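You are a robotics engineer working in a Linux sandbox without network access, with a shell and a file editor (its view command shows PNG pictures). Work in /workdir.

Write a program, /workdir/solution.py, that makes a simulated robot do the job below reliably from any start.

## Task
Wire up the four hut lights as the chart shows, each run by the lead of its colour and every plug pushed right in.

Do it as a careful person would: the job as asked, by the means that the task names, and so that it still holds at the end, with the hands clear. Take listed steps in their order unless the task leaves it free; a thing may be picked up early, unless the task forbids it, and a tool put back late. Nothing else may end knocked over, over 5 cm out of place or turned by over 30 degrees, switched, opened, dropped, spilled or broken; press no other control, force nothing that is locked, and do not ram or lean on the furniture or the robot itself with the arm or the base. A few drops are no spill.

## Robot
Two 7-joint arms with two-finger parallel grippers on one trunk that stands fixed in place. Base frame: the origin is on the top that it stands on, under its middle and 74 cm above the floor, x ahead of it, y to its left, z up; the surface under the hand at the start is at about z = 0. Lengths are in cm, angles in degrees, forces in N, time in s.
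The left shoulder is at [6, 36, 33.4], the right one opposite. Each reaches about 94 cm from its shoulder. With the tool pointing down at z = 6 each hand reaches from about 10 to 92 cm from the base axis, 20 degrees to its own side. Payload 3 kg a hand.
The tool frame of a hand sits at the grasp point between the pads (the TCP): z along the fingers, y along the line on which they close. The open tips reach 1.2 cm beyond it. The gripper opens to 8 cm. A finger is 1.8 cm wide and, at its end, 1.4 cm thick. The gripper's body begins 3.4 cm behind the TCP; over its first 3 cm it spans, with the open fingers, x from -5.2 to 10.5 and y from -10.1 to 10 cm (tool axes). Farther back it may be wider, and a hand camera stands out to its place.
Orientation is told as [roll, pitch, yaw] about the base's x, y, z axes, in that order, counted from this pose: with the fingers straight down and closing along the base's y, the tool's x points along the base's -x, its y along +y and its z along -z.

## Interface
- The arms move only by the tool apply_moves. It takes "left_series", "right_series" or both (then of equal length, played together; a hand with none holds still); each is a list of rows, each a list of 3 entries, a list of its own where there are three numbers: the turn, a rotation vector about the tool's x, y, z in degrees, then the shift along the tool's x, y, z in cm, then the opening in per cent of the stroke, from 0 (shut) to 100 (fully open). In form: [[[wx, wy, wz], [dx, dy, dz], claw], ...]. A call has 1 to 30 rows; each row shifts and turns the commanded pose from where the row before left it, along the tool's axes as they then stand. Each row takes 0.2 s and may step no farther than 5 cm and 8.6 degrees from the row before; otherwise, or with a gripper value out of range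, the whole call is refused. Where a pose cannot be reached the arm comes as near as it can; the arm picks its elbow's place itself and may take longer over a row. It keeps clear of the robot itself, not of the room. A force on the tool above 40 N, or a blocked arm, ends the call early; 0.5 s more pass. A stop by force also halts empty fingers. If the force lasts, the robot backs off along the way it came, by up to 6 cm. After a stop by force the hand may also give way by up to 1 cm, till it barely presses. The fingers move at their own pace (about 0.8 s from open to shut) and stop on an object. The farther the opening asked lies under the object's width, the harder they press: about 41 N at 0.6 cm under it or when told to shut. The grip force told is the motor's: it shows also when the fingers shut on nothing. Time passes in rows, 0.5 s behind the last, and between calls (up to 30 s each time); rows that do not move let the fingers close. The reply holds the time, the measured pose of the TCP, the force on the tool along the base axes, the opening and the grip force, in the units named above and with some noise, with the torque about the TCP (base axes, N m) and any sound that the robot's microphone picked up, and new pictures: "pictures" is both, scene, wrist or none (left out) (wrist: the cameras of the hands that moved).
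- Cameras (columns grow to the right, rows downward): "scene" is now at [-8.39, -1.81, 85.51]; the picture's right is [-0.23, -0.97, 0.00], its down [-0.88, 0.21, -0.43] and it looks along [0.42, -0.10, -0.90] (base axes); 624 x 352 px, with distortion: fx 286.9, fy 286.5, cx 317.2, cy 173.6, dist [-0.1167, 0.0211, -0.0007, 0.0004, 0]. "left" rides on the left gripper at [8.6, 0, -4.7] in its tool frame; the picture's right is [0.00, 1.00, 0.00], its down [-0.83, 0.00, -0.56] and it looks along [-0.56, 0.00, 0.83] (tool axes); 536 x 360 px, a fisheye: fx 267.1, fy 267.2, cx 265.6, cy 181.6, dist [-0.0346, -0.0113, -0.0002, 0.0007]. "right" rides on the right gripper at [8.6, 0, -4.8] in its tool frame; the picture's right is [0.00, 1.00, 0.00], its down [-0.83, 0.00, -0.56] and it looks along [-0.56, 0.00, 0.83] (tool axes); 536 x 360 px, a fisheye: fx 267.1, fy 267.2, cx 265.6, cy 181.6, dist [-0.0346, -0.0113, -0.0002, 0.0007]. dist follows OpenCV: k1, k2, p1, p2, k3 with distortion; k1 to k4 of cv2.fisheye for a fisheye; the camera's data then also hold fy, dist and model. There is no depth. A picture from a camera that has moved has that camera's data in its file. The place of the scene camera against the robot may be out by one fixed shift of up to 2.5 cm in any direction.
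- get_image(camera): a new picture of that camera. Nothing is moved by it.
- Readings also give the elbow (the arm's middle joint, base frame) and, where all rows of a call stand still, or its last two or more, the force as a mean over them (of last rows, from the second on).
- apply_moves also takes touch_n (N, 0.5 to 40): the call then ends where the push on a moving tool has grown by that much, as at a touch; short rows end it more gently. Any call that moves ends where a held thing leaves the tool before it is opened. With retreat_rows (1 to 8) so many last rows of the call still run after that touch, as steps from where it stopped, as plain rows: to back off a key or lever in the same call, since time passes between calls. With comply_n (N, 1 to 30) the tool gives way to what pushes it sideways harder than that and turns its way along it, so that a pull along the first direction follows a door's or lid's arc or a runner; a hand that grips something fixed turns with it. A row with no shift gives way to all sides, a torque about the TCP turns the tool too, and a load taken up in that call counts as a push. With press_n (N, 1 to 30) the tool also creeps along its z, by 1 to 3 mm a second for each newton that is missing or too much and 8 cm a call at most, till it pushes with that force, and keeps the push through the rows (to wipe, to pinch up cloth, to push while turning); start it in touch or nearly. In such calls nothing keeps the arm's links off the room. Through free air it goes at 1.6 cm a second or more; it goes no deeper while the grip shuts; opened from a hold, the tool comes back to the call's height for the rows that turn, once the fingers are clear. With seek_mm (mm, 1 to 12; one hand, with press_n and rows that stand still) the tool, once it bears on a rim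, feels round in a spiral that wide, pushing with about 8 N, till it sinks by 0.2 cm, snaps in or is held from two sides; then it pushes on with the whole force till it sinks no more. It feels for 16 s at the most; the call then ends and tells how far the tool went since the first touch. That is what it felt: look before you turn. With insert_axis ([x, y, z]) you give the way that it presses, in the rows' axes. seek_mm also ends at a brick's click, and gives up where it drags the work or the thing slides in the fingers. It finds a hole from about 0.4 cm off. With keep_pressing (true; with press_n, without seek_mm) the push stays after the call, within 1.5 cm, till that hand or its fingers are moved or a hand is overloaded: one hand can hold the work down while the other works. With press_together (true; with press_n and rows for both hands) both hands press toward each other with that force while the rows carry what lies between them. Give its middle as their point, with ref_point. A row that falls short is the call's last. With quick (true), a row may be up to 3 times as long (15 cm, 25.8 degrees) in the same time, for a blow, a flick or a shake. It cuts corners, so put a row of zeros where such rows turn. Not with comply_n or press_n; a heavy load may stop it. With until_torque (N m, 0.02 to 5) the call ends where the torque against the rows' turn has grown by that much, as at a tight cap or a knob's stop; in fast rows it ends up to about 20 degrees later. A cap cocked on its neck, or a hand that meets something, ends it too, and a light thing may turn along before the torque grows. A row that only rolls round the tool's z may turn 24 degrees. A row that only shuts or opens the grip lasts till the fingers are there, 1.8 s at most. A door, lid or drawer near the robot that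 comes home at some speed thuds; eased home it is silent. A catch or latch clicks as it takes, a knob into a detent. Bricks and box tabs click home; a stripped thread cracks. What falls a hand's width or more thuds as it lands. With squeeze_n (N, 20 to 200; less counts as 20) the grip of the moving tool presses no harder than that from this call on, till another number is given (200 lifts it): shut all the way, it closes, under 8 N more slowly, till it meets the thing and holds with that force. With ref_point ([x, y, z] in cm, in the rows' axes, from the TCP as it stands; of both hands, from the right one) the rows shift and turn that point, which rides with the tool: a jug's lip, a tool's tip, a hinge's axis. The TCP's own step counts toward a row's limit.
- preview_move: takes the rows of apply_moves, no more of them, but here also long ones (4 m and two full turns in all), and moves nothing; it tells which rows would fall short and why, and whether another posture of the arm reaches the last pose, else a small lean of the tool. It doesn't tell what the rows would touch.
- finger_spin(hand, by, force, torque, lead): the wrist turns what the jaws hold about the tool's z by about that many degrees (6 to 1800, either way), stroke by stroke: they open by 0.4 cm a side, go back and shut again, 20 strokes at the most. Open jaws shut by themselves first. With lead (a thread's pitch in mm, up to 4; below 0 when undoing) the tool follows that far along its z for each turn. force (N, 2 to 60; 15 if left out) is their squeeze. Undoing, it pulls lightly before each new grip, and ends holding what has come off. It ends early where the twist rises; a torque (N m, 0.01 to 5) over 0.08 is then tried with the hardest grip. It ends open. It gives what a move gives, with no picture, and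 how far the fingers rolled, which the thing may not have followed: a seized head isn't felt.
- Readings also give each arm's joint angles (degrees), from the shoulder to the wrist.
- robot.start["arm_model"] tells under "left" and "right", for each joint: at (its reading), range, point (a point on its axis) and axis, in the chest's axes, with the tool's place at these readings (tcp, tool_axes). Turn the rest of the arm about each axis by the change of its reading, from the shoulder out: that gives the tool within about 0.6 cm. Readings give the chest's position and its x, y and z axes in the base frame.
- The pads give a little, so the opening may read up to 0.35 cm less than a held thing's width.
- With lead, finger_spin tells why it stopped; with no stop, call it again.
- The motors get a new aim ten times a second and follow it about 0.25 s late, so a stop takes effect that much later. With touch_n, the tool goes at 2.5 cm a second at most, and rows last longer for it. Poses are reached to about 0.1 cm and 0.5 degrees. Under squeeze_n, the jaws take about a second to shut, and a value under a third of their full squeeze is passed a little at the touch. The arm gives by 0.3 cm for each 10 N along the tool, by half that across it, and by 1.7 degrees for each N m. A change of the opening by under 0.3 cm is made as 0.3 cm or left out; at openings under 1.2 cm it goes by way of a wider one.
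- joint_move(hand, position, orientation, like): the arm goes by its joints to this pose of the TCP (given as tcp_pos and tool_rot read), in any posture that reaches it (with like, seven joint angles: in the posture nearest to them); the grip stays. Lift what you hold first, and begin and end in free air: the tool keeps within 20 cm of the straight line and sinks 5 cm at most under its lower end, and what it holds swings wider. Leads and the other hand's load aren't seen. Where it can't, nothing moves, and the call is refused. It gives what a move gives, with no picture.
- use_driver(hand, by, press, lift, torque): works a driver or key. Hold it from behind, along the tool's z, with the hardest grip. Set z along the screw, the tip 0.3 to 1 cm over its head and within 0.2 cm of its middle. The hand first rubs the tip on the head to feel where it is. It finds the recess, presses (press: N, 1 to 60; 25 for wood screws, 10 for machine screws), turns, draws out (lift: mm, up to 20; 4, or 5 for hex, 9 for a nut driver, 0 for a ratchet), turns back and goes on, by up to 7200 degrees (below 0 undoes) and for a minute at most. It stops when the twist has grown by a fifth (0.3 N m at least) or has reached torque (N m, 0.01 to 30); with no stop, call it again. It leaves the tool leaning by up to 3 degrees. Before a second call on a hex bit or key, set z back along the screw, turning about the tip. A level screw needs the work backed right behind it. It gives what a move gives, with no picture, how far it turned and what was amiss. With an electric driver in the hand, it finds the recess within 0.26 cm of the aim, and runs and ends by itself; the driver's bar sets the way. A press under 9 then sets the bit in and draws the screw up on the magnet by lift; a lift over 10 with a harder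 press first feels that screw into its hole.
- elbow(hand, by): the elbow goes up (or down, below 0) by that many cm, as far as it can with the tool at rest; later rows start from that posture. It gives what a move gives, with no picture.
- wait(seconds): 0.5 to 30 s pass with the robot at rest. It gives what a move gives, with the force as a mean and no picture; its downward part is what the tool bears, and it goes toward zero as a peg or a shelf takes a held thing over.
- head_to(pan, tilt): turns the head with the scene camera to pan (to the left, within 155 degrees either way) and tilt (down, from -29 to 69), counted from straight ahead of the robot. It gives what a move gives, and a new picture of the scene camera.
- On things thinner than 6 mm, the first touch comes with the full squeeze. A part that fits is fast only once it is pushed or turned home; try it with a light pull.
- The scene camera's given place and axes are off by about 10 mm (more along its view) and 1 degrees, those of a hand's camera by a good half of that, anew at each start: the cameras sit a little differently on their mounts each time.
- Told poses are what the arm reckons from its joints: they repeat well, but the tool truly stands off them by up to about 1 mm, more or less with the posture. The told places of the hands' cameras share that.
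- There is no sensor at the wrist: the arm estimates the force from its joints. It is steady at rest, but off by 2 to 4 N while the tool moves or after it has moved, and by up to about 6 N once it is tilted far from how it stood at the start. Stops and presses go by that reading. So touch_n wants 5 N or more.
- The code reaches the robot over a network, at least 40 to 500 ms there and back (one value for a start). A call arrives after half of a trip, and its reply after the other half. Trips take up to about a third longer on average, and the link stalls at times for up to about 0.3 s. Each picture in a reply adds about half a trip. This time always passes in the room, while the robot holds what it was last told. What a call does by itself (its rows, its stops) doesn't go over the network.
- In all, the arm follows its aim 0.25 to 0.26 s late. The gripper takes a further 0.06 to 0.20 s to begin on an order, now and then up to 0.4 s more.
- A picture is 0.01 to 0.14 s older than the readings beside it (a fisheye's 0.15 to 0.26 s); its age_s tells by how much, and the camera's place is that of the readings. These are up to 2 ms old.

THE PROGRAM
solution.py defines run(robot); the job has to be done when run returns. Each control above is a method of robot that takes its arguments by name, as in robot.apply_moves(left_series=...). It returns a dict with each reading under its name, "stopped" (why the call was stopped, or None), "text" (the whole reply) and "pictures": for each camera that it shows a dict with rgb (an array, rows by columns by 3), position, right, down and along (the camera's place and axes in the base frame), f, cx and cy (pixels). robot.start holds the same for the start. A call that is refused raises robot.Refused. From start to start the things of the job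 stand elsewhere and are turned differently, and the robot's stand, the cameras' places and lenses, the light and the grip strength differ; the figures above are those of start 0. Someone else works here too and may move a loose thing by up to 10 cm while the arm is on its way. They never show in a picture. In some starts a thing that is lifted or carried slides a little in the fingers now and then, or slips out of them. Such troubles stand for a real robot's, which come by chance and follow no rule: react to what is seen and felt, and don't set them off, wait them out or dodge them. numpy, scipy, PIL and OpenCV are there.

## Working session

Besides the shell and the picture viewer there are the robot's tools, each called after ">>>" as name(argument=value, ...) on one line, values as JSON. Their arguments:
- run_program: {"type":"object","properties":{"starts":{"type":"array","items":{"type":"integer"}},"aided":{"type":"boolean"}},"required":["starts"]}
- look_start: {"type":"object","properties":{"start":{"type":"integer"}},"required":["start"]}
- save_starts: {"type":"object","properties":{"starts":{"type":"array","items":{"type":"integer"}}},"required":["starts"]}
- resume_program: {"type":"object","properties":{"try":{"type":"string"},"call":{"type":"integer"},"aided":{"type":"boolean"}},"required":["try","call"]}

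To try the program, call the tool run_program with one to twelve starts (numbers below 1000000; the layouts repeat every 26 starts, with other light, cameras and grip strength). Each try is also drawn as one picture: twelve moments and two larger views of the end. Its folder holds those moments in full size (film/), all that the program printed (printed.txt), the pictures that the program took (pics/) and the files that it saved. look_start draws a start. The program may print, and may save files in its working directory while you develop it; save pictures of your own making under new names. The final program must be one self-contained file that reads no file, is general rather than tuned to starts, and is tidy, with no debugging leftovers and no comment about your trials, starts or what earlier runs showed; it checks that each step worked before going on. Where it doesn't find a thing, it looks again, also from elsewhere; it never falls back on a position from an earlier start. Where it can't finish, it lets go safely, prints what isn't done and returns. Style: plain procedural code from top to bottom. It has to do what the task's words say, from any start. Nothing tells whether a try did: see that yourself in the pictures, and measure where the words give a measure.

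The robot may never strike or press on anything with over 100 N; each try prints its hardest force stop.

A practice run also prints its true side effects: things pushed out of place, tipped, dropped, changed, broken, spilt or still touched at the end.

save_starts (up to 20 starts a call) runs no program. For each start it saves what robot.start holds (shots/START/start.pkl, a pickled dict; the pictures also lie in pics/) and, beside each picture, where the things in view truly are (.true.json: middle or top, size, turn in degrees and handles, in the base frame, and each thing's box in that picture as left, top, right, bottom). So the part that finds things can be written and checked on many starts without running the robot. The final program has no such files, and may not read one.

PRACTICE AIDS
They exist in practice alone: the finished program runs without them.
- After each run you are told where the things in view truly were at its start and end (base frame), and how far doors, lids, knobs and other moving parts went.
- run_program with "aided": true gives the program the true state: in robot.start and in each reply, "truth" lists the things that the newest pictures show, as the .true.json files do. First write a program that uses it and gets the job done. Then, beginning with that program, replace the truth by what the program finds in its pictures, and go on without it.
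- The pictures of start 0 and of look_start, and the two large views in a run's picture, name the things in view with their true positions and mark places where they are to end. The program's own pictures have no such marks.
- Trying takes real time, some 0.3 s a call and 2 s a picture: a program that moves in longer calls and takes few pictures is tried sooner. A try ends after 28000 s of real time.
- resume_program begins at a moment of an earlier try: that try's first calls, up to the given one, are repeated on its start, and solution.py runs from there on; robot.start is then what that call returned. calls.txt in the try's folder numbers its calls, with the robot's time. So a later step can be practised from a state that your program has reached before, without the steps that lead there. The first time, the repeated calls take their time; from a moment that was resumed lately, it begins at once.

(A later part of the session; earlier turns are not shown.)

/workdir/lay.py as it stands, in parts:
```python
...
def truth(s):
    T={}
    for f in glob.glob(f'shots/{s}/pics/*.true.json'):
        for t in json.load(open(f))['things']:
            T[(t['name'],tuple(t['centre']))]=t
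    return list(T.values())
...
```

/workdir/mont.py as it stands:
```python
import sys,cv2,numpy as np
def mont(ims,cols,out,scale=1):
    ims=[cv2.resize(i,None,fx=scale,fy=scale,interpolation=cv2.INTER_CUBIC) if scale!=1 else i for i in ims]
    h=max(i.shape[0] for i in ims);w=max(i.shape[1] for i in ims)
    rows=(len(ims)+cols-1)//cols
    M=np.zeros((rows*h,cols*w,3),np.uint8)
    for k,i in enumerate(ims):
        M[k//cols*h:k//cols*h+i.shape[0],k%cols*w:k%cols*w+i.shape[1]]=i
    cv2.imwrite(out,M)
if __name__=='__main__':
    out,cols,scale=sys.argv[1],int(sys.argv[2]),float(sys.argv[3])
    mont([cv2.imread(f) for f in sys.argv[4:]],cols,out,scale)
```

```bash
cd /workdir && cat src/p5_leads.py
```

```text
# ---------------------------------------------------------------- seeing the leads

BARE, UNSEEN, CELL = 0, 255, 0.125
MARK = {colour: number + 1 for number, colour in enumerate([*HUES, "black"])}
FAN = np.array([heading(angle)[:2] for angle in range(0, 360, 6)])


def hidden_pixels(view):
    """Where the picture shows the boxes, the robot's own parts or the rim of the lens."""
    hidden = np.zeros(view["rgb"].shape[:2], np.uint8)
    hidden[cv2.dilate(np.uint8(cv2.blur(view["rgb"], (5, 5)).max(-1) < 8), np.ones((15, 15))) > 0] = 1
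    lattice = np.mgrid[-1:1:2j, -1:1:5j, -1:1:2j].reshape(3, -1).T
    for box in world["boxes"]:
        corners = box[:3] + (lattice * (box[4:] + 0.25)) @ Rotation.from_euler("z", -box[3], degrees=True).as_matrix()
        corners[:, 2] = np.maximum(corners[:, 2], 0)
        if ((corners - view["place"]) @ view["axes"][2]).min() > 0:
            cv2.fillConvexPoly(hidden, cv2.convexHull(np.int32(to_pixels(view, corners))), 1)
    position, axes, gap = view["tool"]
    fingers = hand_balls(gap)[len(HAND_BALLS):]
    parts = np.vstack([np.c_[position + fingers[:, :3] @ axes.T, fingers[:, 3] + 0.45], POSTS + [0, 0, 0, 0.5]])
    for part in parts[(parts[:, :3] - view["place"]) @ view["axes"][2] > parts[:, 3]]:
        sight = unit(part[:3] - view["place"])
        across = unit(np.cross(sight, view["axes"][0] + view["axes"][1]))
        rim = part[:3] + part[3] * FAN @ [across, np.cross(sight, across)]
        cv2.fillConvexPoly(hidden, np.int32(to_pixels(view, rim)), 1)
    return hidden > 0


def mark_colours(view):
    """The view with a mark for each pixel: bare table, the colour of a lead, or unseen."""
    def blur(image, spread):
        return cv2.GaussianBlur(np.float32(image), (0, 0), spread)

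    hidden, rgb = hidden_pixels(view), blur(view["rgb"], 0.5)
    rays = to_rays(view, np.stack(np.meshgrid(np.arange(rgb.shape[1]), np.arange(rgb.shape[0])), -1))
    behind, along = row_coordinates(view["place"] + rays * view["place"][2] / np.maximum(-rays[..., 2:], 0.02))
    hidden |= (behind > 7) | (along < SIDE_WALL + 1)
    pixels_per_cm = view["f"] / max(view["place"][2], 13)
    span = 2 * int(1.3 * pixels_per_cm) + 1
    filled = np.where(hidden[..., None], np.median(view["rgb"][~hidden], axis=0), view["rgb"])
    table = np.float32(cv2.medianBlur(np.uint8(filled), 2 * span + 1)) + 1
    for _ in range(2):
        loss = 1 - rgb / table
        bare = ~hidden & (cv2.dilate(np.uint8((loss.max(-1) > 0.4) | (np.ptp(loss, axis=-1) > 0.14)), np.ones((5, 5))) == 0)
        weight = blur(bare, 0.7 * pixels_per_cm)[..., None] + 0.02
        table = (blur(rgb * bare[..., None], 0.7 * pixels_per_cm) + 0.02 * table) / weight
    loss = (1 - rgb / table) * ~hidden[..., None]
    deepest = cv2.dilate(blur(loss.max(-1), 0.5), np.ones((7, 7)))
    tint = blur(loss, 1.3)
    hue = cv2.cvtColor(1 - tint, cv2.COLOR_RGB2HSV)[..., 0]
    marks = np.argmin([abs(wrap(hue - wanted)) for wanted in HUES.values()], axis=0) + 1
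    light = rgb.mean(-1) * ~hidden
    around = cv2.morphologyEx(light, cv2.MORPH_CLOSE, cv2.getStructuringElement(cv2.MORPH_ELLIPSE, (span, span)))
    grey = np.ptp(tint, axis=-1) < 0.21 * tint.max(-1)
    marks[grey] = np.where((deepest > 0.45) & (light < 0.7 * around), MARK["black"], BARE)[grey]
    marks[loss.max(-1) < np.clip(0.6 * deepest, 0.24, 0.48)] = BARE
    return dict(view, marks=np.uint8(np.where(hidden, UNSEEN, marks)))


def barrel_outline(view, middle, axis):
    """Pixels all round the outline of a plug's barrel."""
    side = unit(np.cross(axis, UP))
    ring = middle + PLUG_RADIUS * FAN[::2] @ [side, np.cross(side, axis)]
    centre = to_pixels(view, middle)
    rims = to_pixels(view, np.vstack([ring + BARREL_HALF * axis, ring - BARREL_HALF * axis])) - centre
    return centre + FAN * ((rims @ FAN.T).max(0) / np.maximum(FAN @ FAN.T, 1e-3)).min(1)[:, None]


def fit_plug(views, colour, middle, yaw, freedom):
    """Shift and turn a plug till its outline fits the views: its middle, its yaw and the share of outline that fits."""
    fields = []
    for view in views:
        own, scale = view["marks"] == MARK[colour], np.linalg.norm(middle - view["place"]) / view["f"]
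        outside = cv2.distanceTransform(np.uint8(~own & (view["marks"] != UNSEEN)), cv2.DIST_L2, 5)
        inside = cv2.distanceTransform(np.uint8(own), cv2.DIST_L2, 5)
        fields.append(cv2.GaussianBlur(outside - inside, (0, 0), 0.8) * scale)

    def outlines(change):
        change = change * freedom
        return [barrel_outline(view, middle + change[:3], heading(yaw + change[3]))[:, ::-1].T for view in views]

    def misses(change):
        gaps = [ndimage.map_coordinates(field, outline, order=1, mode="nearest")
                for field, outline in zip(fields, outlines(change))]
        return np.r_[np.concatenate(gaps), 0.08 * change]

    change = np.zeros(4)
    for scale in (0.3, 0.1):
        change = least_squares(lambda x: misses(x - 1), change + 1, loss="cauchy", f_scale=scale, diff_step=0.02,
                               max_nfev=25).x - 1
    seen = ndimage.map_coordinates(views[-1]["marks"], outlines(change)[-1], order=0, cval=UNSEEN) != UNSEEN
    fitting = (abs(misses(change)[-4 - len(FAN):-4]) < 0.2) & seen
    change = change * freedom
    return middle + change[:3], wrap(yaw + change[3]), fitting.sum() / max(seen.sum(), len(FAN) / 3)


def marks_in(view, points):
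    return ndimage.map_coordinates(view["marks"], to_pixels(view, points)[:, ::-1].T, order=0, cval=UNSEEN)


def marks_on(table, points):
    cells = np.moveaxis((points - table["grid"][0, 0])[..., :2] / CELL, -1, 0)
    return ndimage.map_coordinates(table["marks"], cells, order=0, cval=UNSEEN)


def foreign(marks, colour):
    return (marks != BARE) & (marks != UNSEEN) & (marks != MARK[colour])


def patch(middle, yaw, along, across):
    """Points that fill a level rectangle, given by its ranges along yaw and across it."""
    steps = [np.linspace(low, high, int((high - low) / 0.15) + 1) for low, high in (along, across)]
    return middle + (steps[0][:, None, None] * heading(yaw) + steps[1][:, None] * heading(yaw + 90)).reshape(-1, 3)


def best_view(views, middle):
    """The view that shows a place from nearest, with least of it hidden."""
    around = patch(middle, 0, (-2, 2), (-2, 2))
    return min(views, key=lambda v: np.linalg.norm(v["place"] - middle) + 40 * (marks_in(v, around) == UNSEEN).mean())


def map_table(views):
    """The table from above, each place as the nearest view shows it, and the loose plugs on it."""
    origin = world["row"][0]
    grid = level_grid(np.arange(3, origin[0] + 8, CELL), origin[1] + np.arange(SIDE_WALL, 68, CELL), 0.3)
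    marks, nearest = np.full(grid.shape[:2], UNSEEN, np.uint8), np.full(grid.shape[:2], 52.0)
    for view in views:
        pixels = to_pixels(view, grid).astype(np.float32)
        shown = cv2.remap(view["marks"], pixels[..., 0], pixels[..., 1], cv2.INTER_NEAREST, borderValue=UNSEEN)
        distance = np.linalg.norm(grid - view["place"], axis=-1)
        better = (shown != UNSEEN) & (distance < nearest)
        marks[better], nearest[better] = shown[better], distance[better]
    table = {"grid": grid, "marks": marks, "views": views}
    table["plugs"] = [plug for colour in MARK for plug in find_plugs(table, colour)]
    return table


def plug_near(view, colour, middle):
    """The plug that best fits a blob in a view: its boot and cord tell which way its pin points."""
    def share(yaw, along, across):
        return (marks_in(view, patch(middle, yaw, along, across)) == MARK[colour]).mean()

    yaw = max(range(0, 180, 10), key=lambda yaw: share(yaw, (-2.1, 2.1), (-0.45, 0.45)))
    middle, yaw, fit = fit_plug([view], colour, middle, yaw, np.array([1, 1, 0, 30]))
    tails = [share(yaw + turn, (-3.4, -1.9), (-0.6, 0.6)) for turn in (0, 180)]
    barrel = marks_in(view, patch(middle, yaw, (-1.1, 1.1), (-0.5, 0.5)))
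    return {"colour": colour, "middle": middle, "yaw": wrap(yaw + 180 * np.argmax(tails)), "view": view,
            "fit": fit * (barrel != BARE).mean() * (barrel != UNSEEN).mean(), "tail": min(np.ptp(tails), 0.25),
            "covered": foreign(barrel, colour).mean()}


def find_plugs(table, colour):
    """The loose plugs of one lead: blobs much thicker than a cord."""
    thick = cv2.GaussianBlur(np.float32(table["marks"] == MARK[colour]), (0, 0), 0.4 / CELL)
    seated, found, plugs = seated_ends(colour), [], []
    while thick.max() > 0.65 and len(found) < 8:
        cell = np.unravel_index(thick.argmax(), thick.shape)
        blob = np.linalg.norm(table["grid"] - table["grid"][cell], axis=-1) < 1.8
        middle = table["grid"][blob & (thick > 0.6)].mean(0) * [1, 1, 0] + PLUG_RADIUS * UP
        thick[blob] = 0
        view = best_view(table["views"], middle)
        sights = [unit(place - view["place"]) for place in [middle] + [at_socket(name, 1.8) for name in seated]]
        if all(np.linalg.norm(sight - sights[0]) > 0.06 for sight in sights[1:]):
            found.append(plug_near(view, colour, middle))
    for plug in sorted(found, key=lambda plug: -plug["fit"] - plug["tail"]):
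        if plug["fit"] > 0.5 and all(box_distance(plug["middle"], plug_block(other)[None]) > 0.5 for other in plugs):
            plugs.append(plug)
    return plugs[:2 - len(seated)]


def plug_block(plug):
    return block(plug["middle"] - 0.2 * heading(plug["yaw"]), plug["yaw"], [4.0, 1.3, 1.4])


def seated_ends(colour):
    return [name for name in world["wiring"][colour] if name in world["seated"]]


def trace_cord(table, colour, ends):
    """Points on a lead's cord, the cord's direction at each, and the length of cord from each end to each point."""
    pixels = table["grid"][table["marks"] == MARK[colour]] * [1, 1, 0]
    points, yaws = [end * [1, 1, 0] for end in ends], [0.0] * len(ends)
    for i in np.unique(np.round(pixels / 1.2), axis=0, return_index=True)[1]:
        near = pixels[np.linalg.norm(pixels - pixels[i], axis=1) < 1.0]
        if len(near) > 20:
            spread, axes = np.linalg.eigh(np.cov(near[:, :2].T))
            if spread[1] > 6 * spread[0]:
                points.append(near.mean(0))
                yaws.append(yaw_of(axes[:, 1]))
    points = np.array(points)
    hops = np.linalg.norm(points[:, None] - points, axis=-1) + 1e-3
    lengths = dijkstra(hops + 0.1 * np.maximum(hops - 2.5, 0) ** 2, indices=range(len(ends)))
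    return points[len(ends):], np.array(yaws[len(ends):]), lengths[:, len(ends):]
```

```bash
cd /workdir && cat src/p6_choose.py src/p7_act.py src/dbg.py
```

```text
# ---------------------------------------------------------------- choosing what to do

GRIP_GAP, HOVER, GRIP_BEHIND = 2.4, 5.0, 0.75
PLUGGING_TILTS = 30, 12


def obstacles(table, but=None):
    """The plugs, seated and loose, as boxes."""
    seated = [block(at_socket(name, 2.3) - 1.3 * UP, world["row"][1], [4.6, 1.3, 4.0]) for name in world["seated"]]
    return seated + [plug_block(plug) for plug in table["plugs"] if plug is not but]


def lowest(axes, balls):
    return (balls[:, :3] @ axes[2] - balls[:, 3]).min()


def grip_at(point, yaw, tilt, gap, tips, things, roll=0.0):
    """A grip with the finger tips this high above the table beside point; None where the hand has no room."""
    axes, balls = tool_axes(yaw, tilt, roll), hand_balls(gap)
    height = tips - lowest(axes, balls[len(HAND_BALLS):])
    position = point + axes[:, 2] * (height - point[2]) / axes[2, 2]
    poses = [(position - HOVER * axes[:, 2], axes), (position, axes)]
    if height + lowest(axes, HAND_BALLS) > 0.2 and all(hand_room(*pose, gap, things) > 0.3 for pose in poses[::-1]):
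        return {"point": point, "yaw": yaw, "tilt": tilt, "gap": gap, "tips": tips, "poses": poses}
    return None


def plugging_grip(table, plug, tilt, things):
    """The grip on the back of a plug's barrel; the tips stay above any other cord that lies beside it."""
    beside = marks_on(table, patch(plug["middle"], plug["yaw"], (-1.8, 1.0), (-2.9, 2.9)))
    tips = 0.45 if foreign(beside, plug["colour"]).sum() > 3 else 0.15
    back = GRIP_BEHIND - (tips + 0.65) * np.tan(np.radians(tilt))
    return grip_at(plug["middle"] - back * heading(plug["yaw"]), plug["yaw"], tilt, GRIP_GAP, tips, things)


def socket_poses(name, axes, held):
    """Tool poses above and before a socket, right before it and in it, for a plug whose middle is at held."""
    home, back = at_socket(name, BARREL_HALF) - axes @ held, -heading(world["row"][1])
    return [(home + 2.6 * back + 2.5 * UP, axes), (home + 1.4 * back, axes), (home, axes)]


def socket_postures(hand, name, tilt):
    """Postures from which a plug held at this tilt goes into a socket, and their costs."""
    if (hand, name, tilt) not in world["socket postures"]:
        held = tool_axes(0, tilt).T @ [GRIP_BEHIND, 0, -0.9]
        goals, costs = [np.zeros((0, 7))], [np.zeros(0)]
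        for roll in (0, -8, 8, -16, 16, -24):
            poses = socket_poses(name, tool_axes(world["row"][1], tilt, roll), held)
            if hand_room(*poses[-1], GRIP_GAP) > -0.2:
                postures, cost = good_postures(hand, poses, GRIP_GAP)
                goals.append(postures)
                costs.append(cost + abs(roll) / 40)
        world["socket postures"][hand, name, tilt] = np.vstack(goals), np.concatenate(costs)
    return world["socket postures"][hand, name, tilt]


def free_sockets(colour):
    return [name for name in world["wiring"][colour] if name not in world["seated"]]


def leash_of(colour, held_end, used=0.0):
    """Where the lead is fast, how much cord is free from there, and where that cord ends in the tool's frame."""
    for name in seated_ends(colour):
        return at_socket(name, BARREL_HALF - BOOT_END), CORD_LENGTH - 2.5 - used, held_end
    return np.zeros(3), 1000.0, held_end


def failures(*tags, near=None):
    """How often a step with these tags has gone wrong, at this place if one is given."""
    return sum(set(tags) <= failed and (near is None or np.linalg.norm((near - place)[:2]) < 2.0)
               for failed, place in world["failures"])


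def ways_to_plug(table, plug):
    """Ways to pick a plug up as it lies and put it into a socket of its lead, the best first."""
    colour, things, ways = plug["colour"], obstacles(table, plug), []
    mates = [other["middle"] for other in table["plugs"] if other["colour"] == colour and other is not plug]
    for tilt in PLUGGING_TILTS:
        grip = plugging_grip(table, plug, tilt, things)
        for hand in HANDS if grip else ():
            sockets = [name for name in free_sockets(colour) if len(socket_postures(hand, name, tilt)[0])]
            postures, costs = good_postures(hand, grip["poses"], GRIP_GAP) if sockets else ((), ())
            for name in sockets if len(postures) else ():
                side = SOCKETS[name] - np.mean([SOCKETS[end] for end in world["wiring"][colour]])
                crossed = any(side * (plug["middle"] - mate)[1] < 0 for mate in mates)
                cost = (costs.min() + socket_postures(hand, name, tilt)[1].min() + 0.4 * crossed
                        + 0.3 * (hand != world["hands"][0]) + 0.3 * (grip["tips"] > 0.3) + 12 * plug["covered"]
                        + 0.5 * failures(name, hand, tilt) + 0.8 * failures(colour, "plug in", near=plug["middle"]))
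                ways.append({"cost": cost, "plug": plug, "hand": hand, "grip": grip, "socket": name,
                             "starts": (postures, costs), "goals": socket_postures(hand, name, tilt),
                             "tags": {colour, "plug in", name, hand, tilt}, "widths": (1.0, 1.5),
                             "leash": leash_of(colour, tool_axes(0, tilt).T @ [BOOT_END + GRIP_BEHIND, 0, -0.9])})
    return sorted(ways, key=lambda way: way["cost"])


def towing_grips(table, plug):
    """Grips on a plug, or on its cord, by which it can be drawn to a better place; the surest first."""
    colour, grips, things = plug["colour"], [], obstacles(table, plug)
    for turn, gap in ((0, 2.4), (25, 3.4), (-25, 3.4), (50, 4.4), (-50, 4.4), (90, 5.8)) if plug["fit"] else ():
        for yaw in plug["yaw"] + turn + np.array([0, 180]):
            for tilt in (10, 30, -10):
                grip = grip_at(plug["middle"], yaw, tilt, gap, 0.42, things)
                if grip:
                    cost = abs(turn) / 60 + 0.1 * (tilt != 10) + 12 * plug["covered"]
                    grips.append(dict(grip, cost=cost, trail=0.0, widths=(0.9, 4.8), part="plug"))
    points, yaws, (lengths,) = trace_cord(table, colour, [plug["middle"]])
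    for point, along, length in zip(points[::2], yaws[::2], lengths[::2]):
        for turn, gap in ((0, 1.6), (30, 2.6), (-30, 2.6), (50, 3.8), (-50, 3.8)) if 4.5 < length < 30 else ():
            under = marks_on(table, patch(point, along + turn, (-1.0, 1.0), (-gap / 2 - 1.6, gap / 2 + 1.6)))
            if foreign(under, colour).sum() < 3 and (under == MARK[colour]).mean() < 0.2:
                for yaw in along + turn + np.array([0, 180]):
                    for tilt in (0, 20, -15):
                        grip = grip_at(point, yaw, tilt, gap, 0.0, things + [plug_block(plug)])
                        if grip:
                            cost = 0.6 + length / 15 + abs(turn) / 80 + abs(tilt) / 100
                            grips.append(dict(grip, cost=cost, trail=length, widths=(0.05, 0.6), part="cord"))
    for grip in grips:
        grip["cost"] += 0.7 * failures(colour, grip["part"], near=grip["point"]) + 0.3 * failures(colour, grip["part"])
    return sorted(grips, key=lambda grip: grip["cost"])


def landings(table, plug, grip):
    """Places to draw a grip to, each with the hand's yaw there and the plug as it would then lie; the best first."""
    spots = np.array([on_row(-back, along, grip["point"][2]) for back in np.arange(12, 27, 2.0)
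                      for along in np.arange(-24, 41, 3.0)])
    anchor, length, _ = leash_of(plug["colour"], None, grip["trail"])
    spots = spots[np.linalg.norm(spots - anchor, axis=1) < length - 2]
    options = []
    if grip["trail"]:
        middles = np.tile(plug["middle"], (len(spots), 1))
        for share in np.linspace(0, 1, 20):
            pull = (grip["point"] + share * (spots - grip["point"]) - middles) * [1, 1, 0]
            middles += unit(pull) * np.maximum(np.linalg.norm(pull, axis=1, keepdims=True) - grip["trail"] + 0.5, 0)
        for spot, middle in zip(spots, middles):
            yaw = yaw_of(middle - spot)
            if np.linalg.norm(middle - plug["middle"]) > 4:
                options.append((spot, grip["yaw"] + wrap(2 * (yaw - grip["yaw"])) / 4, middle, yaw))
    else:
        in_hand = grip["yaw"] + 180 * (abs(wrap(plug["yaw"] - grip["yaw"])) > 90)
        options = [(spot, grip["yaw"] + wrap(yaw - in_hand), spot, yaw) for spot in spots
                   for yaw in (90, -90, 125, -125, 55, -55, 180)]
    others = np.array([other["middle"] for other in table["plugs"] if other is not plug] + [[0, 0, 0]])
    around, rated = np.vstack([np.c_[FAN, 0 * FAN[:, 0]] * radius for radius in np.arange(0.3, 3, 0.3)]), []
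    for spot, hand_yaw, middle, yaw in options:
        behind, along = row_coordinates(middle)
        if -22 < behind < -11.5:
            cost = (4 * foreign(marks_on(table, middle + around), plug["colour"]).mean()
                    + max(0, 1 - np.linalg.norm(others - middle, axis=1).min() / 8) + abs(behind + 14) / 20
                    + max(0, abs(along - 10) - 20) / 25 + np.linalg.norm(spot - grip["point"]) / 60
                    + abs(wrap(yaw - plug["yaw"])) / 200 + failures(plug["colour"], near=middle))
            rated.append((cost, spot, hand_yaw, dict(plug, middle=middle, yaw=yaw, covered=0)))
    return sorted(rated, key=lambda option: option[0])


def ways_to_tow(table, plug):
    """Ways to draw a plug to a place where it can be picked up for its socket, the best first."""
    colour, things, pickable = plug["colour"], obstacles(table, plug), {}
    rest = dict(table, plugs=[other for other in table["plugs"] if other is not plug])
    for grip in towing_grips(table, plug):
        leash = leash_of(colour, np.zeros(3), grip["trail"])
        reach = [np.linalg.norm(position - leash[0]) for position, _ in grip["poses"]]
        for hand in world["hands"] if reach[0] < max(leash[1], reach[1] + 0.5) else ():
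            starts = good_postures(hand, grip["poses"], grip["gap"])
            for _, spot, yaw, landed in landings(table, plug, grip)[:30] if len(starts[0]) else ():
                key = tuple(np.round([*landed["middle"] / 2, landed["yaw"] / 20]))
                if key not in pickable:
                    pickable[key] = any(way["starts"][1].min() < 1.0 for way in ways_to_plug(rest, landed))
                drop = pickable[key] and grip_at(spot, yaw, grip["tilt"], grip["gap"], grip["tips"] + 0.35, things)
                goals = drop and good_postures(hand, drop["poses"], grip["gap"])
                if goals and len(goals[0]):
                    yield {"cost": grip["cost"], "plug": plug, "hand": hand, "grip": grip, "socket": None, "drop": drop,
                           "starts": starts, "goals": goals, "tags": {colour, grip["part"]}, "widths": grip["widths"],
                           "leash": leash, "landed": landed}
                    break


def with_route(way):
    """The way with one posture to start from, if the arm can carry the lead on from there; else None."""
    hand, (postures, costs) = way["hand"], way["starts"]
    apart = np.linalg.norm(postures[:, None] - way["goals"][0], axis=-1) / 250 + way["goals"][1]
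    costs = costs + apart.min(1)
    for _ in range(3):
        start = postures[costs.argmin()]
        if plan_travel(hand, start, *way["goals"], 1.4, PARK[OTHER[hand]], way["leash"], effort=2):
            return dict(way, start=start)
        costs = costs + 9 * (abs(postures - start).max(1) < 40)
        if costs.min() > 9:
            break
    return None


def unseen_plug(table, colour):
    """A stand-in for a plug that no view shows: the far end of what shows of its cord."""
    known = [plug["middle"] for plug in table["plugs"] if plug["colour"] == colour]
    points, _, (lengths,) = trace_cord(table, colour, (known + [at_socket(name, 3.6) for name in seated_ends(colour)]
                                                       + [on_row(-15, 0)])[:1])
    if not (lengths < 60).any():
        return []
    end = points[np.where(lengths < 60, lengths, 0).argmax()]
    return [{"colour": colour, "middle": end + PLUG_RADIUS * UP, "yaw": 0.0, "fit": 0, "covered": 0}]


def choose_step(table):
    """The next thing to do. A lead that is begun comes first, then the one that lies nearest to the row."""
    def urgency(colour):
        places = table["grid"][table["marks"] == MARK[colour]]
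        nearness = row_coordinates(places)[0].mean() if len(places) else -99
        return nearness + 30 * len(seated_ends(colour)) + 8 * (colour == world["last lead"]) - 4 * failures(colour)

    for colour in sorted(filter(free_sockets, MARK), key=urgency, reverse=True):
        plugs = [plug for plug in table["plugs"] if plug["colour"] == colour]
        direct = sorted((way for plug in plugs for way in ways_to_plug(table, plug)), key=lambda way: way["cost"])
        if len(plugs) < len(free_sockets(colour)):
            plugs += unseen_plug(table, colour)
        plugs.sort(key=lambda plug: row_coordinates(plug["middle"])[0] + 10 * (not plug["fit"]))
        tows = heapq.merge(*(ways_to_tow(table, plug) for plug in plugs), key=lambda way: way["cost"])
        ways = itertools.chain([way for way in direct if way["cost"] < 2.8], itertools.islice(tows, 12), direct)
        for way in filter(None, map(with_route, ways)):
            return way
    return None


# ---------------------------------------------------------------- doing it

def holds(way):
    return way["widths"][0] < finger_gap(way["hand"]) < way["widths"][1]


def look_again(robot, way):
    """From above the grip, check that the lead still lies there; gives the plug's middle as both views show it."""
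    plug, grip = way["plug"], way["grip"]
    view = mark_colours(take_view(robot, way["hand"]))
    dump("hover", (view, {k: v for k, v in plug.items() if k != "view"}))
    marks = marks_in(view, patch(grip["point"], grip["yaw"], (-0.6, 0.6), (-0.5, 0.5)))
    doubted = failures(plug["colour"], near=grip["point"])
    if (marks == MARK[plug["colour"]]).mean() < 0.1 and (marks == BARE).mean() > 0.5 and not doubted:
        raise Setback("it no longer lies there")
    if not way["socket"]:
        return plug["middle"]
    middle, yaw, fit = fit_plug([plug["view"], view], plug["colour"], plug["middle"], plug["yaw"], np.array([1, 1, 0.5, 30]))
    dbg("hover fit", (middle - plug["middle"]).round(2), round(wrap(yaw - plug["yaw"])), round(fit, 2))
    if fit > 0.6 and np.linalg.norm(middle - plug["middle"]) < 0.8:
        return middle
    if not doubted:
        raise Setback("it does not lie as it did")
    return plug["middle"]


def pick_up(robot, way):
    """Grip the lead and lift it; gives the plug's middle and its axis in the tool's frame."""
    hand, grip = way["hand"], way["grip"]
    call_up(robot, hand)
    set_fingers(robot, hand, grip["gap"])
    travel(robot, hand, way["start"][None], np.zeros(1))
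    middle = look_again(robot, way)
    (above, axes), (position, _) = grip["poses"]
    position = position + (middle - way["plug"]["middle"]) * [1, 1, 0] - 0.2 * UP * (grip["tips"] == 0)
    glide(robot, hand, position - 2.0 * axes[:, 2], axes, touch_n=10)
    short = glide(robot, hand, position, axes, step=0.7, touch_n=6)
    if short > 0.55:
        raise Setback(f"the fingers met something on their way down {short:.2f}")
    set_fingers(robot, hand, 0)
    position, now = tool_pose(hand)
    dbg("shut", finger_gap(hand), "short %.2f" % short, position, reading(hand, "contact_force"))
    if not holds(way):
        raise Setback("the fingers did not get it")
    held = now.T @ (np.array([*middle[:2], max(middle[2], PLUG_RADIUS)]) - position) * [1, 0, 1]
    if glide(robot, hand, above, axes, touch_n=12) > 1.5 or not holds(way):
        raise Setback("it did not come up")
    return held, unit(now.T @ heading(grip["yaw"]) * [1, 0, 1])


def put_down(robot, hand, grip):
    """From above a grip's place, lower the lead, let go and rise again."""
    (above, axes), (position, _) = grip["poses"]
    glide(robot, hand, position, axes, touch_n=8)
    set_fingers(robot, hand, grip["gap"])
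    glide(robot, hand, above, axes)


def push_home(robot, hand, name, held, axis):
    """Put the held plug into a socket, feeling for the hole; tells whether it snapped in."""
    inward, axes = heading(world["row"][1]), tool_pose(hand)[1]
    axes = Rotation.align_vectors([inward], [axes @ axis])[0].as_matrix() @ axes
    above, before, home = (position for position, _ in socket_poses(name, axes, held))
    for spiral, force in ((5, 24), (10, 30)):
        if glide(robot, hand, before, axes, step=1.2, touch_n=10) > 0.6:
            break
        reply = play(robot, hand, [STILL] * 3, press_n=force, seek_mm=spiral, insert_axis=axis.tolist())
        dbg("seek", name, (tool_pose(hand)[0] - home).round(2), finger_gap(hand), [l[-40:] for l in reply["text"].split("\n") if "heard" in l or "went" in l])
        if "heard: snap" in reply["text"]:
            set_fingers(robot, hand, GRIP_GAP)
            glide(robot, hand, above, axes)
            return True
        glide(robot, hand, tool_pose(hand)[0] - 1.2 * inward, axes)
    glide(robot, hand, above, axes)
    return False


def do_step(robot, way):
    hand = way["hand"]
    held, axis = pick_up(robot, way)
    travel(robot, hand, *way["goals"], way["leash"])
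    if not holds(way):
        raise Setback("it slipped out on the way")
    if not way["socket"]:
        put_down(robot, hand, way["drop"])
    elif push_home(robot, hand, way["socket"], held, axis):
        world["seated"].add(way["socket"])
    else:
        raise Setback("it did not go in")


def let_go(robot, way):
    """After a setback: put back what the hand holds, and leave it open and above the table."""
    hand, grip = way["hand"], way["grip"]
    if world["opening"][hand] == 0 and holds(way) and tool_pose(hand)[0][2] > 3.5:
        try:
            travel(robot, hand, way["start"][None], np.zeros(1), way["leash"])
            (above, axes), (position, _) = grip["poses"]
            put_down(robot, hand, dict(grip, poses=[(above, axes), (position + 0.35 * UP, axes)]))
        except Setback:
            glide(robot, hand, tool_pose(hand)[0] * [1, 1, 0] + 2.2 * UP, touch_n=7)
    set_fingers(robot, hand, grip["gap"])
    position, axes = tool_pose(hand)
    if position[2] < 5.5:
        glide(robot, hand, position - (5.8 - position[2]) / -axes[2, 2] * axes[:, 2])


def look_down(robot, places):
    """Views from above these places, by the working hand as far as it gets there."""
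    views = []
    while places:
        here = tool_pose(world["hands"][0])[0]
        place = places.pop(int(np.argmin([np.linalg.norm(place[:2] - here[:2]) for place in places])))
        for hand in world["hands"]:
            try:
                call_up(robot, hand)
                views.append(mark_colours(look_at(robot, hand, place * [1, 1, 0], 0, 0, place[2], leeway=2)))
                break
            except Setback as why:
                dbg("look", hand, why)
    return views


def survey(robot, turn):
    """Map the table. The places to look from differ from turn to turn."""
    shift = (0, 3, -3)[turn % 3]
    views = look_down(robot, [on_row(-11.5 - shift / 2, along + shift, 27) for along in (27, 1, -25)])
    for colour, names in world["wiring"].items():
        for name in set(names) & world["seated"] if views else ():
            marks = marks_in(best_view(views, at_socket(name, 3)), patch(at_socket(name), world["row"][1], (-2.6, -1.4), (-0.5, 0.5)))
            if (marks == BARE).mean() > 0.6:
                dbg("came out", name)
                world["seated"].remove(name)
    return map_table(views)


def get_ready(robot):
    """Find the row, take both hands out from over the chart, and learn how their cameras sit."""
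    found = spot_row(camera_view(robot.start["pictures"]["scene"]))
    for pan, tilt in ((0, 60), (-25, 55), (20, 55), (0, 45)):
        found = found or spot_row(camera_view(note(robot.head_to(pan=pan, tilt=tilt))["pictures"]["scene"]))
    if not found:
        raise Setback("the huts do not show")
    for hand in HANDS:
        set_fingers(robot, hand, GRIP_GAP)
        glide(robot, hand, np.maximum(tool_pose(hand)[0], [-99, -99, 32]), step=4)
        glide(robot, hand, np.minimum(tool_pose(hand)[0], [on_row(2, 0)[0], 99, 99]), step=4)
    views = {hand: [] for hand in HANDS}
    for hand, side in (("left", 1), ("right", -1)):
        call_up(robot, hand)
        for behind, along, yaw, slant, distance in ((-11, 24, 0, 0, 26), (0, 24, 0, 40, 24), (0, 14, 30, 50, 22), (0, 4, 0, 50, 22),
                                                   (0, 0, -35, 40, 22), (2, 0, -70, 10, 22), (2, 0, 60, 10, 22)):
            try:
                views[hand].append(look_at(robot, hand, on_row(behind, side * along, 4), side * yaw, slant, distance))
            except Setback as why:
                dbg("look", hand, why)
        world["mount"][hand] = mount_error(views[hand])
        if world["mount"][hand] is None:
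            raise Setback(f"the {hand} camera could not be calibrated")
    if not find_sockets([camera_view(view, world["mount"][hand]) for hand in HANDS for view in views[hand][1:5]]):
        raise Setback("the sockets do not show")


def run(robot):
    world.update({"reading": robot.start, "opening": {hand: 100.0 for hand in HANDS}, "hands": HANDS, "seated": set(),
                  "mount": {hand: np.zeros(6) for hand in HANDS}, "failures": [], "socket postures": {}, "last lead": None,
                  "wiring": {"black": ("cells", "IN"), "yellow": ("yellow hut", "1"), "blue": ("blue hut", "2"),
                             "red": ("red hut", "3"), "green": ("green hut", "4")}})
    get_ready(robot)
    idle = 0
    for turn in range(45):
        table = survey(robot, turn)
        t0 = time.process_time()
        way = choose_step(table)
        save_turn(turn, table, way)
        if len(world["seated"]) == len(SOCKETS) or idle > 2:
            break
        idle = 0 if way else idle + 1
        if way:
            world["last lead"] = way["plug"]["colour"]
            dbg("TURN", turn, way["plug"]["colour"], way["plug"]["middle"][:2].round(1), round(way["plug"]["yaw"]), way["hand"], way["socket"] or (way["grip"]["part"], way["grip"]["point"][:2].round(1), round(wrap(way["grip"]["yaw"] - way["plug"]["yaw"])), "to", way["landed"]["middle"][:2].round(1), round(way["landed"]["yaw"])), "tilt", way["grip"]["tilt"], "tips", way["grip"]["tips"], "cost %.2f cpu %.1f" % (way["cost"], time.process_time() - t0))
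            try:
                do_step(robot, way)
            except Setback as why:
                dbg("SETBACK", why)
                world["failures"].append((way["tags"], way["grip"]["point"]))
                let_go(robot, way)
    for hand in world["hands"]:
        park(robot, hand)
    print("seated", len(world["seated"]), "missing", set(SOCKETS) - world["seated"], "turns", turn, "failures", len(world["failures"]))


# ---- debugging helpers
import pickle, time
np.set_printoptions(precision=2, suppress=True, linewidth=200)
NSNAP=[0]
def dbg(*a): print('%.0f'%world['reading']['t'],*a)
def dump(name,x):
    pickle.dump(x,open(f'd{NSNAP[0]:03d}_{name}.pkl','wb')); NSNAP[0]+=1
def snap(robot,cam,name=''):
    r=robot.get_image(camera=cam)
    return r
def st(h,tag=''):
    r=world['reading']
    print(tag,'t',r['t'],h,r[h+'_tcp_pos'],r[h+'_tool_rot'],'F',r[h+'_contact_force'],'gap',r[h+'_finger_gap'],[l[:110] for l in r['text'].split('\n') if not l.startswith(('t:','left_','right_','chest','head','left joints','right joints'))])
def slim(v): return {k:x for k,x in v.items()}
def save_turn(turn,table,way):
    pickle.dump({'views':table['views'],'world':{k:v for k,v in world.items() if k not in('reading','socket postures')},'reading':{k:v for k,v in world['reading'].items() if k!='pictures'},
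      'way':way and {k:v for k,v in way.items() if k not in ('plug','landed')}},open(f'turn{turn:02d}.pkl','wb'))
    PAL=np.zeros((256,3),np.uint8);PAL[:]=(90,60,90);PAL[0]=(235,235,235);PAL[1]=(0,0,230);PAL[2]=(0,190,240);PAL[3]=(0,170,0);PAL[4]=(230,80,0);PAL[5]=(0,0,0)
    im=PAL[table['marks']][::-1,::-1].copy(); g=table['grid'][-1,-1]
    def px(p): return (int((g[1]-p[1])/CELL),int((g[0]-p[0])/CELL))
    for p in table['plugs']: cv2.arrowedLine(im,px(p['middle']),px(p['middle']+4*heading(p['yaw'])),(255,0,255),1,tipLength=.2)
    if way:
        G=way['grip']
        cv2.line(im,px(G['point']+3*heading(G['yaw']+90)),px(G['point']-3*heading(G['yaw']+90)),(255,255,0),2)
        cv2.line(im,px(G['point']),px(at_socket(way['socket']) if way['socket'] else way['drop']['point']),(160,160,0),1)
        if not way['socket']: cv2.circle(im,px(way['landed']['middle']),8,(160,160,0),1)
    im=im[40:-20,150:].copy()
    cv2.putText(im,str(turn),(4,22),0,.8,(0,255,255),2)
    cv2.imwrite(f'turn{turn:02d}.png',im)
```

```bash
cd /workdir && cat mk.sh lg.sh tm.sh raw.py ld.py lay.py; ls runs shots; sh lg.sh runs/013_start0 170 | grep -E "TURN|SETBACK|came|seated" | head -70
```

```text
cat src/p[0-9]*.py src/dbg.py ${1:-ex.py} > solution.py
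grep -v "stop .* \(the force on the tool changed\|it sank and bears\)" $1/printed.txt | sed 's/array(//g; s/it found no way there; nothing moved/NOWAY/; s/  */ /g; s/.[a-z]*e the first touch://' | uniq | cut -c1-${2:-190}
d=$1; a=$2; b=$3; f=""; for i in $(seq $a $b); do p=$d/turn$(printf %02d $i).png; [ -f $p ] && f="$f $p"; done; python mont.py v/a.png ${4:-3} ${5:-0.8} $f
import sys,pickle,cv2,numpy as np,glob
from mont import mont
d=sys.argv[1];ims=[]
for a in sys.argv[2:]:
    if a[0]=='h':
        v,p=pickle.load(open(sorted(glob.glob(d+'/d*hover.pkl'))[int(a[1:])],'rb'));V=[v]
    else:
        t,_,k=a.partition(':');V=pickle.load(open(d+'/turn%02d.pkl'%int(t),'rb'))['views']
        V=sorted(V,key=lambda v:-v['place'][1])
        if k: V=[V[int(k)]]
    for v in V:
        i=v['rgb'][::-1,::-1,::-1].copy();cv2.putText(i,a,(4,18),0,.6,(255,0,255),2);ims.append(i)
mont(ims,3,'v/b.png',1.1)
import sys,glob,os
exec(open('/workdir/solution.py').read())
def load_turn(d,t,remark=False):
    D=pickle.load(open(f'{d}/turn{t:02d}.pkl','rb'))
    world.clear();world.update(D['world']);world['reading']=D['reading'];world['socket postures']={}
    return D,map_table([mark_colours(v) for v in D['views']] if remark else D['views'])
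def seg(h,a,b,other=None):
    other=PARK[OTHER[h]] if other is None else other
    P=np.array(a)+np.linspace(0,1,30)[:,None]*(np.array(b)-np.array(a));T=link_frames(h,P)[1][:,6]
    way=T[-1]-T[0];stray=T-T[0]-np.clip((T-T[0])@way/(way@way+1e-6),0,1)[:,None]*way
    lin=np.linalg.norm(T-(T[0]+np.linspace(0,1,30)[:,None]*way),axis=1).max()
    return 'clear',clearances(h,P,2.4,other).min(0).round(1),'stray %.1f lin %.1f sink %.1f len %.0f'%(np.linalg.norm(stray,axis=1).max(),lin,min(T[0,2],T[-1,2])-T[:,2].min(),np.linalg.norm(way))
import json,glob,numpy as np,cv2
from cam import *
from mont import mont
def truth(s):
    T={}
    for f in glob.glob(f'shots/{s}/pics/*.true.json'):
        for t in json.load(open(f))['things']:
            T[(t['name'],tuple(t['centre']))]=t
    return list(T.values())
if __name__=='__main__':
    ims=[]
    for s in range(26):
        c=load(f'shots/{s}/pics/000_scene.png')
        k=5
        X,Y=np.meshgrid(np.arange(55,0,-1/k),np.arange(40,-66,-1/k),indexing='ij')
        uv=project(c,np.stack([X,Y,0*X+.3],-1)).astype(np.float32)
        im=cv2.remap(c['rgb'],uv[...,0],uv[...,1],cv2.INTER_CUBIC)[:,:,::-1].copy()
        col={'black':(0,0,0),'red':(0,0,255),'green':(0,200,0),'blue':(255,0,0),'yellow':(0,255,255)}
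        for t in truth(s):
            if 'plug' in t['name']:
                p=(int((40-t['centre'][1])*k),int((55-t['centre'][0])*k))
                cv2.circle(im,p,9,col[t['name'].split()[0]],2)
        cv2.putText(im,str(s),(4,20),0,.7,(255,0,255),2)
        ims.append(im)
    mont(ims[:15],3,'v/a.png'); mont(ims[15:],3,'v/b.png')
runs:
003_start0
004_start0
005_start0
006_start0
007_start0
008_start0
009_start0
010_start0
011_start0
012_start0
012_start15
012_start9
013_start0
013_start6

shots:
0
1
10
11
12
13
14
15
16
17
18
19
2
20
21
22
23
24
25
3
4
5
6
7
8
9
76 TURN 0 yellow [33.1 2.3] 97 right 1 tilt 12 tips 0.45 cost 1.05 cpu 1.1
115 TURN 1 yellow [ 38.1 -54. ] -86 right ('cord', [ 32.9, -32.1]), -157, 'to', [ 28., -17.]), -74) tilt -15 tips 0.0 cost 2.28 cpu 1.4
156 TURN 2 yellow [ 33.2 -14.1] -53 right ('plug', [ 33.2, -14.1]), 25, 'to', [ 23.6, -13.5]), -55) tilt 30 tips 0.42 cost 0.52 cpu 0.4
200 TURN 3 yellow [ 23.6 -13.9] -53 left yellow hut tilt 30 tips 0.45 cost 0.98 cpu 0.1
262 TURN 4 blue [ 30.1 -39.6] -90 left ('plug', [ 30.1, -39.6]), 25, 'to', [ 23.6, -13.5]), -90) tilt 10 tips 0.42 cost 0.42 cpu 3.3
300 TURN 5 blue [ 23.3 -13.6] -53 left 2 tilt 12 tips 0.45 cost 0.81 cpu 0.2
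340 TURN 6 blue [38.6 17.4] 105 left ('cord', [34.7, 1.7]), 82, 'to', [25. , -3.7]), 48) tilt 0 tips 0.0 cost 2.15 cpu 0.4
378 TURN 7 blue [28.6 -9.3] 150 left ('plug', [28.6, -9.3]), 0, 'to', [ 23.6, -10.5]), 125) tilt 10 tips 0.42 cost 0.11 cpu 0.3
387 SETBACK it no longer lies there
402 TURN 8 blue [28.9 -7.1] -51 right blue hut tilt 30 tips 0.45 cost 1.76 cpu 0.7
458 SETBACK it did not go in
491 TURN 9 blue [28.6 -7.4] -48 right blue hut tilt 30 tips 0.45 cost 2.45 cpu 0.4
540 SETBACK it did not go in
569 TURN 10 blue [28.2 -7.5] -47 right ('plug', [28.2, -7.5]), 0, 'to', [23.6, -4.5]), -55) tilt 10 tips 0.42 cost 1.00 cpu 0.4
604 TURN 11 blue [23.5 -4.2] -60 left blue hut tilt 30 tips 0.15 cost 1.88 cpu 0.3
657 TURN 12 red [ 24.6 -26.3] -99 left 3 tilt 12 tips 0.45 cost 0.58 cpu 2.8
694 TURN 13 red [33. 26.5] 81 left ('plug', [33. , 26.5]), -155, 'to', [25.7, 16.5]), 90) tilt 10 tips 0.42 cost 0.42 cpu 0.5
697 SETBACK the left arm found no way
711 TURN 14 red [33. 26.5] 78 left ('plug', [33. , 26.5]), -155, 'to', [25.7, 16.5]), 90) tilt 10 tips 0.42 cost 1.42 cpu 0.5
752 TURN 15 red [25. 18.7] 142 left ('plug', [25. , 18.7]), 0, 'to', [25.7, 19.5]), 125) tilt 10 tips 0.42 cost 0.30 cpu 0.5
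793 TURN 16 red [25.8 19.7] 137 left ('plug', [25.8, 19.7]), 0, 'to', [25.7, 19.5]), 125) tilt 10 tips 0.42 cost 0.30 cpu 0.4
834 TURN 17 red [25.8 19.8] 130 left ('plug', [25.8, 19.8]), 0, 'to', [25.7, 19.5]), 125) tilt 10 tips 0.42 cost 0.30 cpu 0.4
872 TURN 18 red [25.7 19.8] 131 left ('plug', [25.7, 19.8]), 0, 'to', [25.7, 19.5]), 125) tilt 10 tips 0.42 cost 0.30 cpu 0.4
909 TURN 19 red [25.8 19.9] 131 left ('plug', [25.8, 19.9]), 0, 'to', [25.7, 19.5]), 125) tilt 10 tips 0.42 cost 0.30 cpu 0.3
947 TURN 20 red [25.7 19.9] 130 left red hut tilt 30 tips 0.15 cost 1.04 cpu 0.2
996 TURN 21 black [26.5 9.9] 102 left cells tilt 30 tips 0.15 cost 0.69 cpu 4.4
1056 TURN 22 black [ 26.2 -43.5] -91 left ('plug', [ 26.2, -43.5]), 25, 'to', [ 25.6, -22.5]), -90) tilt 10 tips 0.42 cost 0.42 cpu 0.6
1092 TURN 23 black [ 26.3 -24.1] -50 left IN tilt 12 tips 0.15 cost 0.32 cpu 0.2
1135 TURN 24 green [19.6 11.5] 89 left 4 tilt 30 tips 0.15 cost 0.77 cpu 2.4
1181 TURN 25 green [ 23.1 -43.4] -37 right ('plug', [ 23.1, -43.4]), -155, 'to', [ 25.6, -22.5]), -55) tilt 10 tips 0.42 cost 0.42 cpu 0.5
1190 SETBACK the right arm found no way
1209 TURN 26 green [ 23. -43.1] -40 right ('plug', [ 23. , -43.1]), -155, 'to', [ 25.6, -22.5]), -55) tilt 10 tips 0.42 cost 1.42 cpu 0.6
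1254 TURN 27 green [ 25.5 -22.9] -24 right green hut tilt 30 tips 0.15 cost 1.76 cpu 0.2
1304 came out yellow hut
1304 TURN 28 yellow [ 32.4 -12.3] 61 right ('plug', [ 32.4, -12.3]), -25, 'to', [25.7, 4.5]), 55) tilt 30 tips 0.42 cost 0.52 cpu 0.4
1321 SETBACK the fingers did not get it
1340 came out 1
1340 TURN 29 yellow [36.3 1.5] 43 right ('plug', [36.3, 1.5]), -50, 'to', [25.7, 7.5]), 55) tilt 10 tips 0.42 cost 1.13 cpu 1.9
1358 SETBACK it did not come up
1372 TURN 30 yellow [ 32.9 -12.5] 54 right ('cord', [ 27.2, -19.8]), 3, 'to', [ 26.9, -20.8]), 55) tilt 0 tips 0.0 cost 1.26 cpu 0.8
1391 SETBACK the right arm found no way
1412 TURN 31 yellow [ 32.4 -12.1] 47 right 1 tilt 30 tips 0.45 cost 1.10 cpu 0.2
1455 TURN 32 yellow [33.4 1.9] 51 right ('plug', [33.4, 1.9]), -25, 'to', [25.7, 7.5]), 55) tilt 10 tips 0.42 cost 1.02 cpu 0.4
1488 came out cells
1488 TURN 33 black [34.7 7.5] -14 left cells tilt 30 tips 0.15 cost 0.72 cpu 0.3
1537 TURN 34 yellow [25.8 6.4] 72 left yellow hut tilt 30 tips 0.45 cost 0.53 cpu 0.2
seated 10 missing set() turns 35 failures 8
```

View /workdir/start0/pics/000_scene.png

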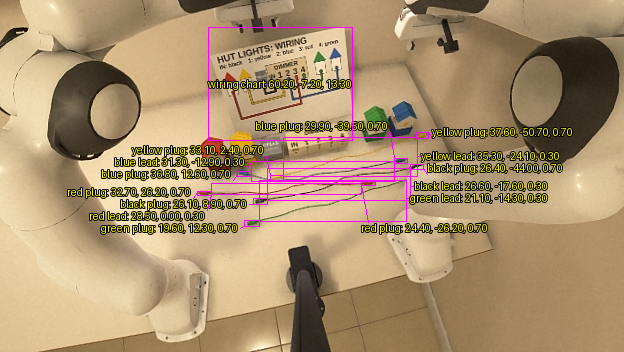

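```bash
cd /workdir && python lay.py && python - <<'E'
from lay import *
for s in range(26):
    T=truth(s)
    d=[t for t in T if 'dimmer' in t['name']]
    out=[]
    for c in ['black','yellow','blue','red','green']:
        P=sorted({tuple(t['centre'][:2]) for t in T if t['name']==c+' plug'},key=lambda p:-p[1])
        out.append(c[:3]+' '+' '.join('(%.0f,%.0f)'%p for p in P))
    print(s,' | '.join(out))
E
```

```text
0 bla (26,9) (26,-44) | yel (33,2) (38,-51) | blu (37,13) (30,-40) | red (33,26) (24,-26) | gre (20,12) (23,-41)
1 bla (31,23) (28,-30) | yel (33,6) (37,-47) | blu (29,15) (30,-38) | red (26,9) (26,-45) | gre (17,10) (17,-43)
2 bla (26,4) (26,-49) | yel (32,7) (36,-46) | blu (36,26) (38,-27) | red (25,16) (37,-36) | gre (33,19) (32,-34)
3 bla (26,12) (28,-40) | yel (32,8) (26,-44) | blu (37,12) (37,-41) | red (25,29) (25,-24) | gre (29,16) (30,-37)
4 bla (26,9) (28,-44) | yel (34,16) (34,-37) | blu (30,16) (31,-38) | red (30,24) (35,-29) | gre (12,0) (26,-51)
5 bla (27,10) (30,-43) | yel (35,17) (34,-37) | blu (30,23) (31,-30) | red (16,22) (25,-31) | gre (17,2) (25,-50)
6 bla (28,8) (27,-45) | yel (35,2) (32,-50) | blu (32,16) (35,-37) | red (22,20) (23,-33) | gre (19,6) (22,-48)
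7 bla (36,1) (37,-52) | yel (34,8) (26,-45) | blu (30,8) (32,-44) | red (21,26) (25,-28) | gre (18,16) (19,-37)
8 bla (37,20) (35,-32) | yel (34,6) (39,-47) | blu (29,24) (31,-29) | red (25,25) (24,-28) | gre (16,23) (19,-30)
9 bla (23,14) (24,-39) | yel (30,7) (30,-46) | blu (28,24) (31,-29) | red (19,33) (19,-20) | gre (18,9)
10 bla (26,10) (29,-43) | yel (33,10) (34,-43) | blu (29,22) (31,-31) | red (24,22) (23,-32) | gre (16,8) (24,-44)
11 bla (28,7) (27,-46) | yel (37,17) (37,-36) | blu (36,8) (33,-45) | red (28,25) (17,-27) | gre (22,14) (16,-39)
12 bla (28,-1) (37,-52) | yel (33,8) (34,-45) | blu (34,18) (36,-35) | red (30,24) (24,-29) | gre (15,1) (28,-51)
13 bla (27,2) (30,-51) | yel (38,3) (36,-50) | blu (36,14) (31,-39) | red (30,13) (25,-40) | gre (17,-3) (24,-56)
14 bla (23,4) (29,-48) | yel (33,-0) (35,-53) | blu (26,21) (36,-31) | red (32,20) (25,-33) | gre (22,10) (17,-43)
15 bla (12,0) (30,-48) | yel (32,10) (33,-43) | blu (37,28) (36,-25) | red (29,12) (33,-40) | gre (16,13) (16,-40)
16 bla (27,7) (30,-45) | yel (36,11) (37,-42) | blu (31,11) (25,-42) | red (27,25) (18,-27) | gre (19,-1) (30,-53)
17 bla (28,4) (29,-49) | yel (32,9) (37,-43) | blu (34,22) (30,-30) | red (29,26) (36,-26) | gre (29,18) (35,-34)
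18 bla (36,2) (34,-51) | yel (32,9) (29,-44) | blu (31,16) (30,-38) | red (29,28) (36,-24) | gre (20,2) (22,-51)
19 bla (27,10) (26,-44) | yel (35,9) (37,-44) | blu (30,25) (30,-28) | red (17,23) (24,-29) | gre (23,14) (18,-39)
20 bla (26,7) (25,-46) | yel (28,7) (37,-45) | blu (37,12) (30,-40) | red (36,20) (21,-31) | gre (21,4) (19,-49)
21 bla (28,-4) (26,-57) | yel (35,5) (37,-48) | blu (28,14) (35,-39) | red (25,5) (18,-48) | gre (20,-5) (19,-58)
22 bla (37,14) (37,-39) | yel (34,-4) (41,-56) | blu (33,20) (32,-33) | red (29,18) (29,-35) | gre (18,8) (23,-45)
23 bla (28,11) (27,-43) | yel (34,4) (32,-49) | blu (32,24) (29,-29) | red (26,24) (24,-29) | gre (13,7) (23,-45)
24 bla (36,17) (36,-37) | yel (35,7) (27,-45) | blu (30,23) (33,-29) | red (35,25) (20,-26) | gre (21,14) (26,-39)
25 bla (21,14) (22,-40) | yel (27,16) (28,-37) | blu (32,27) (24,-24) | red (23,28) (31,-22) | gre (14,22) (17,-32)
```

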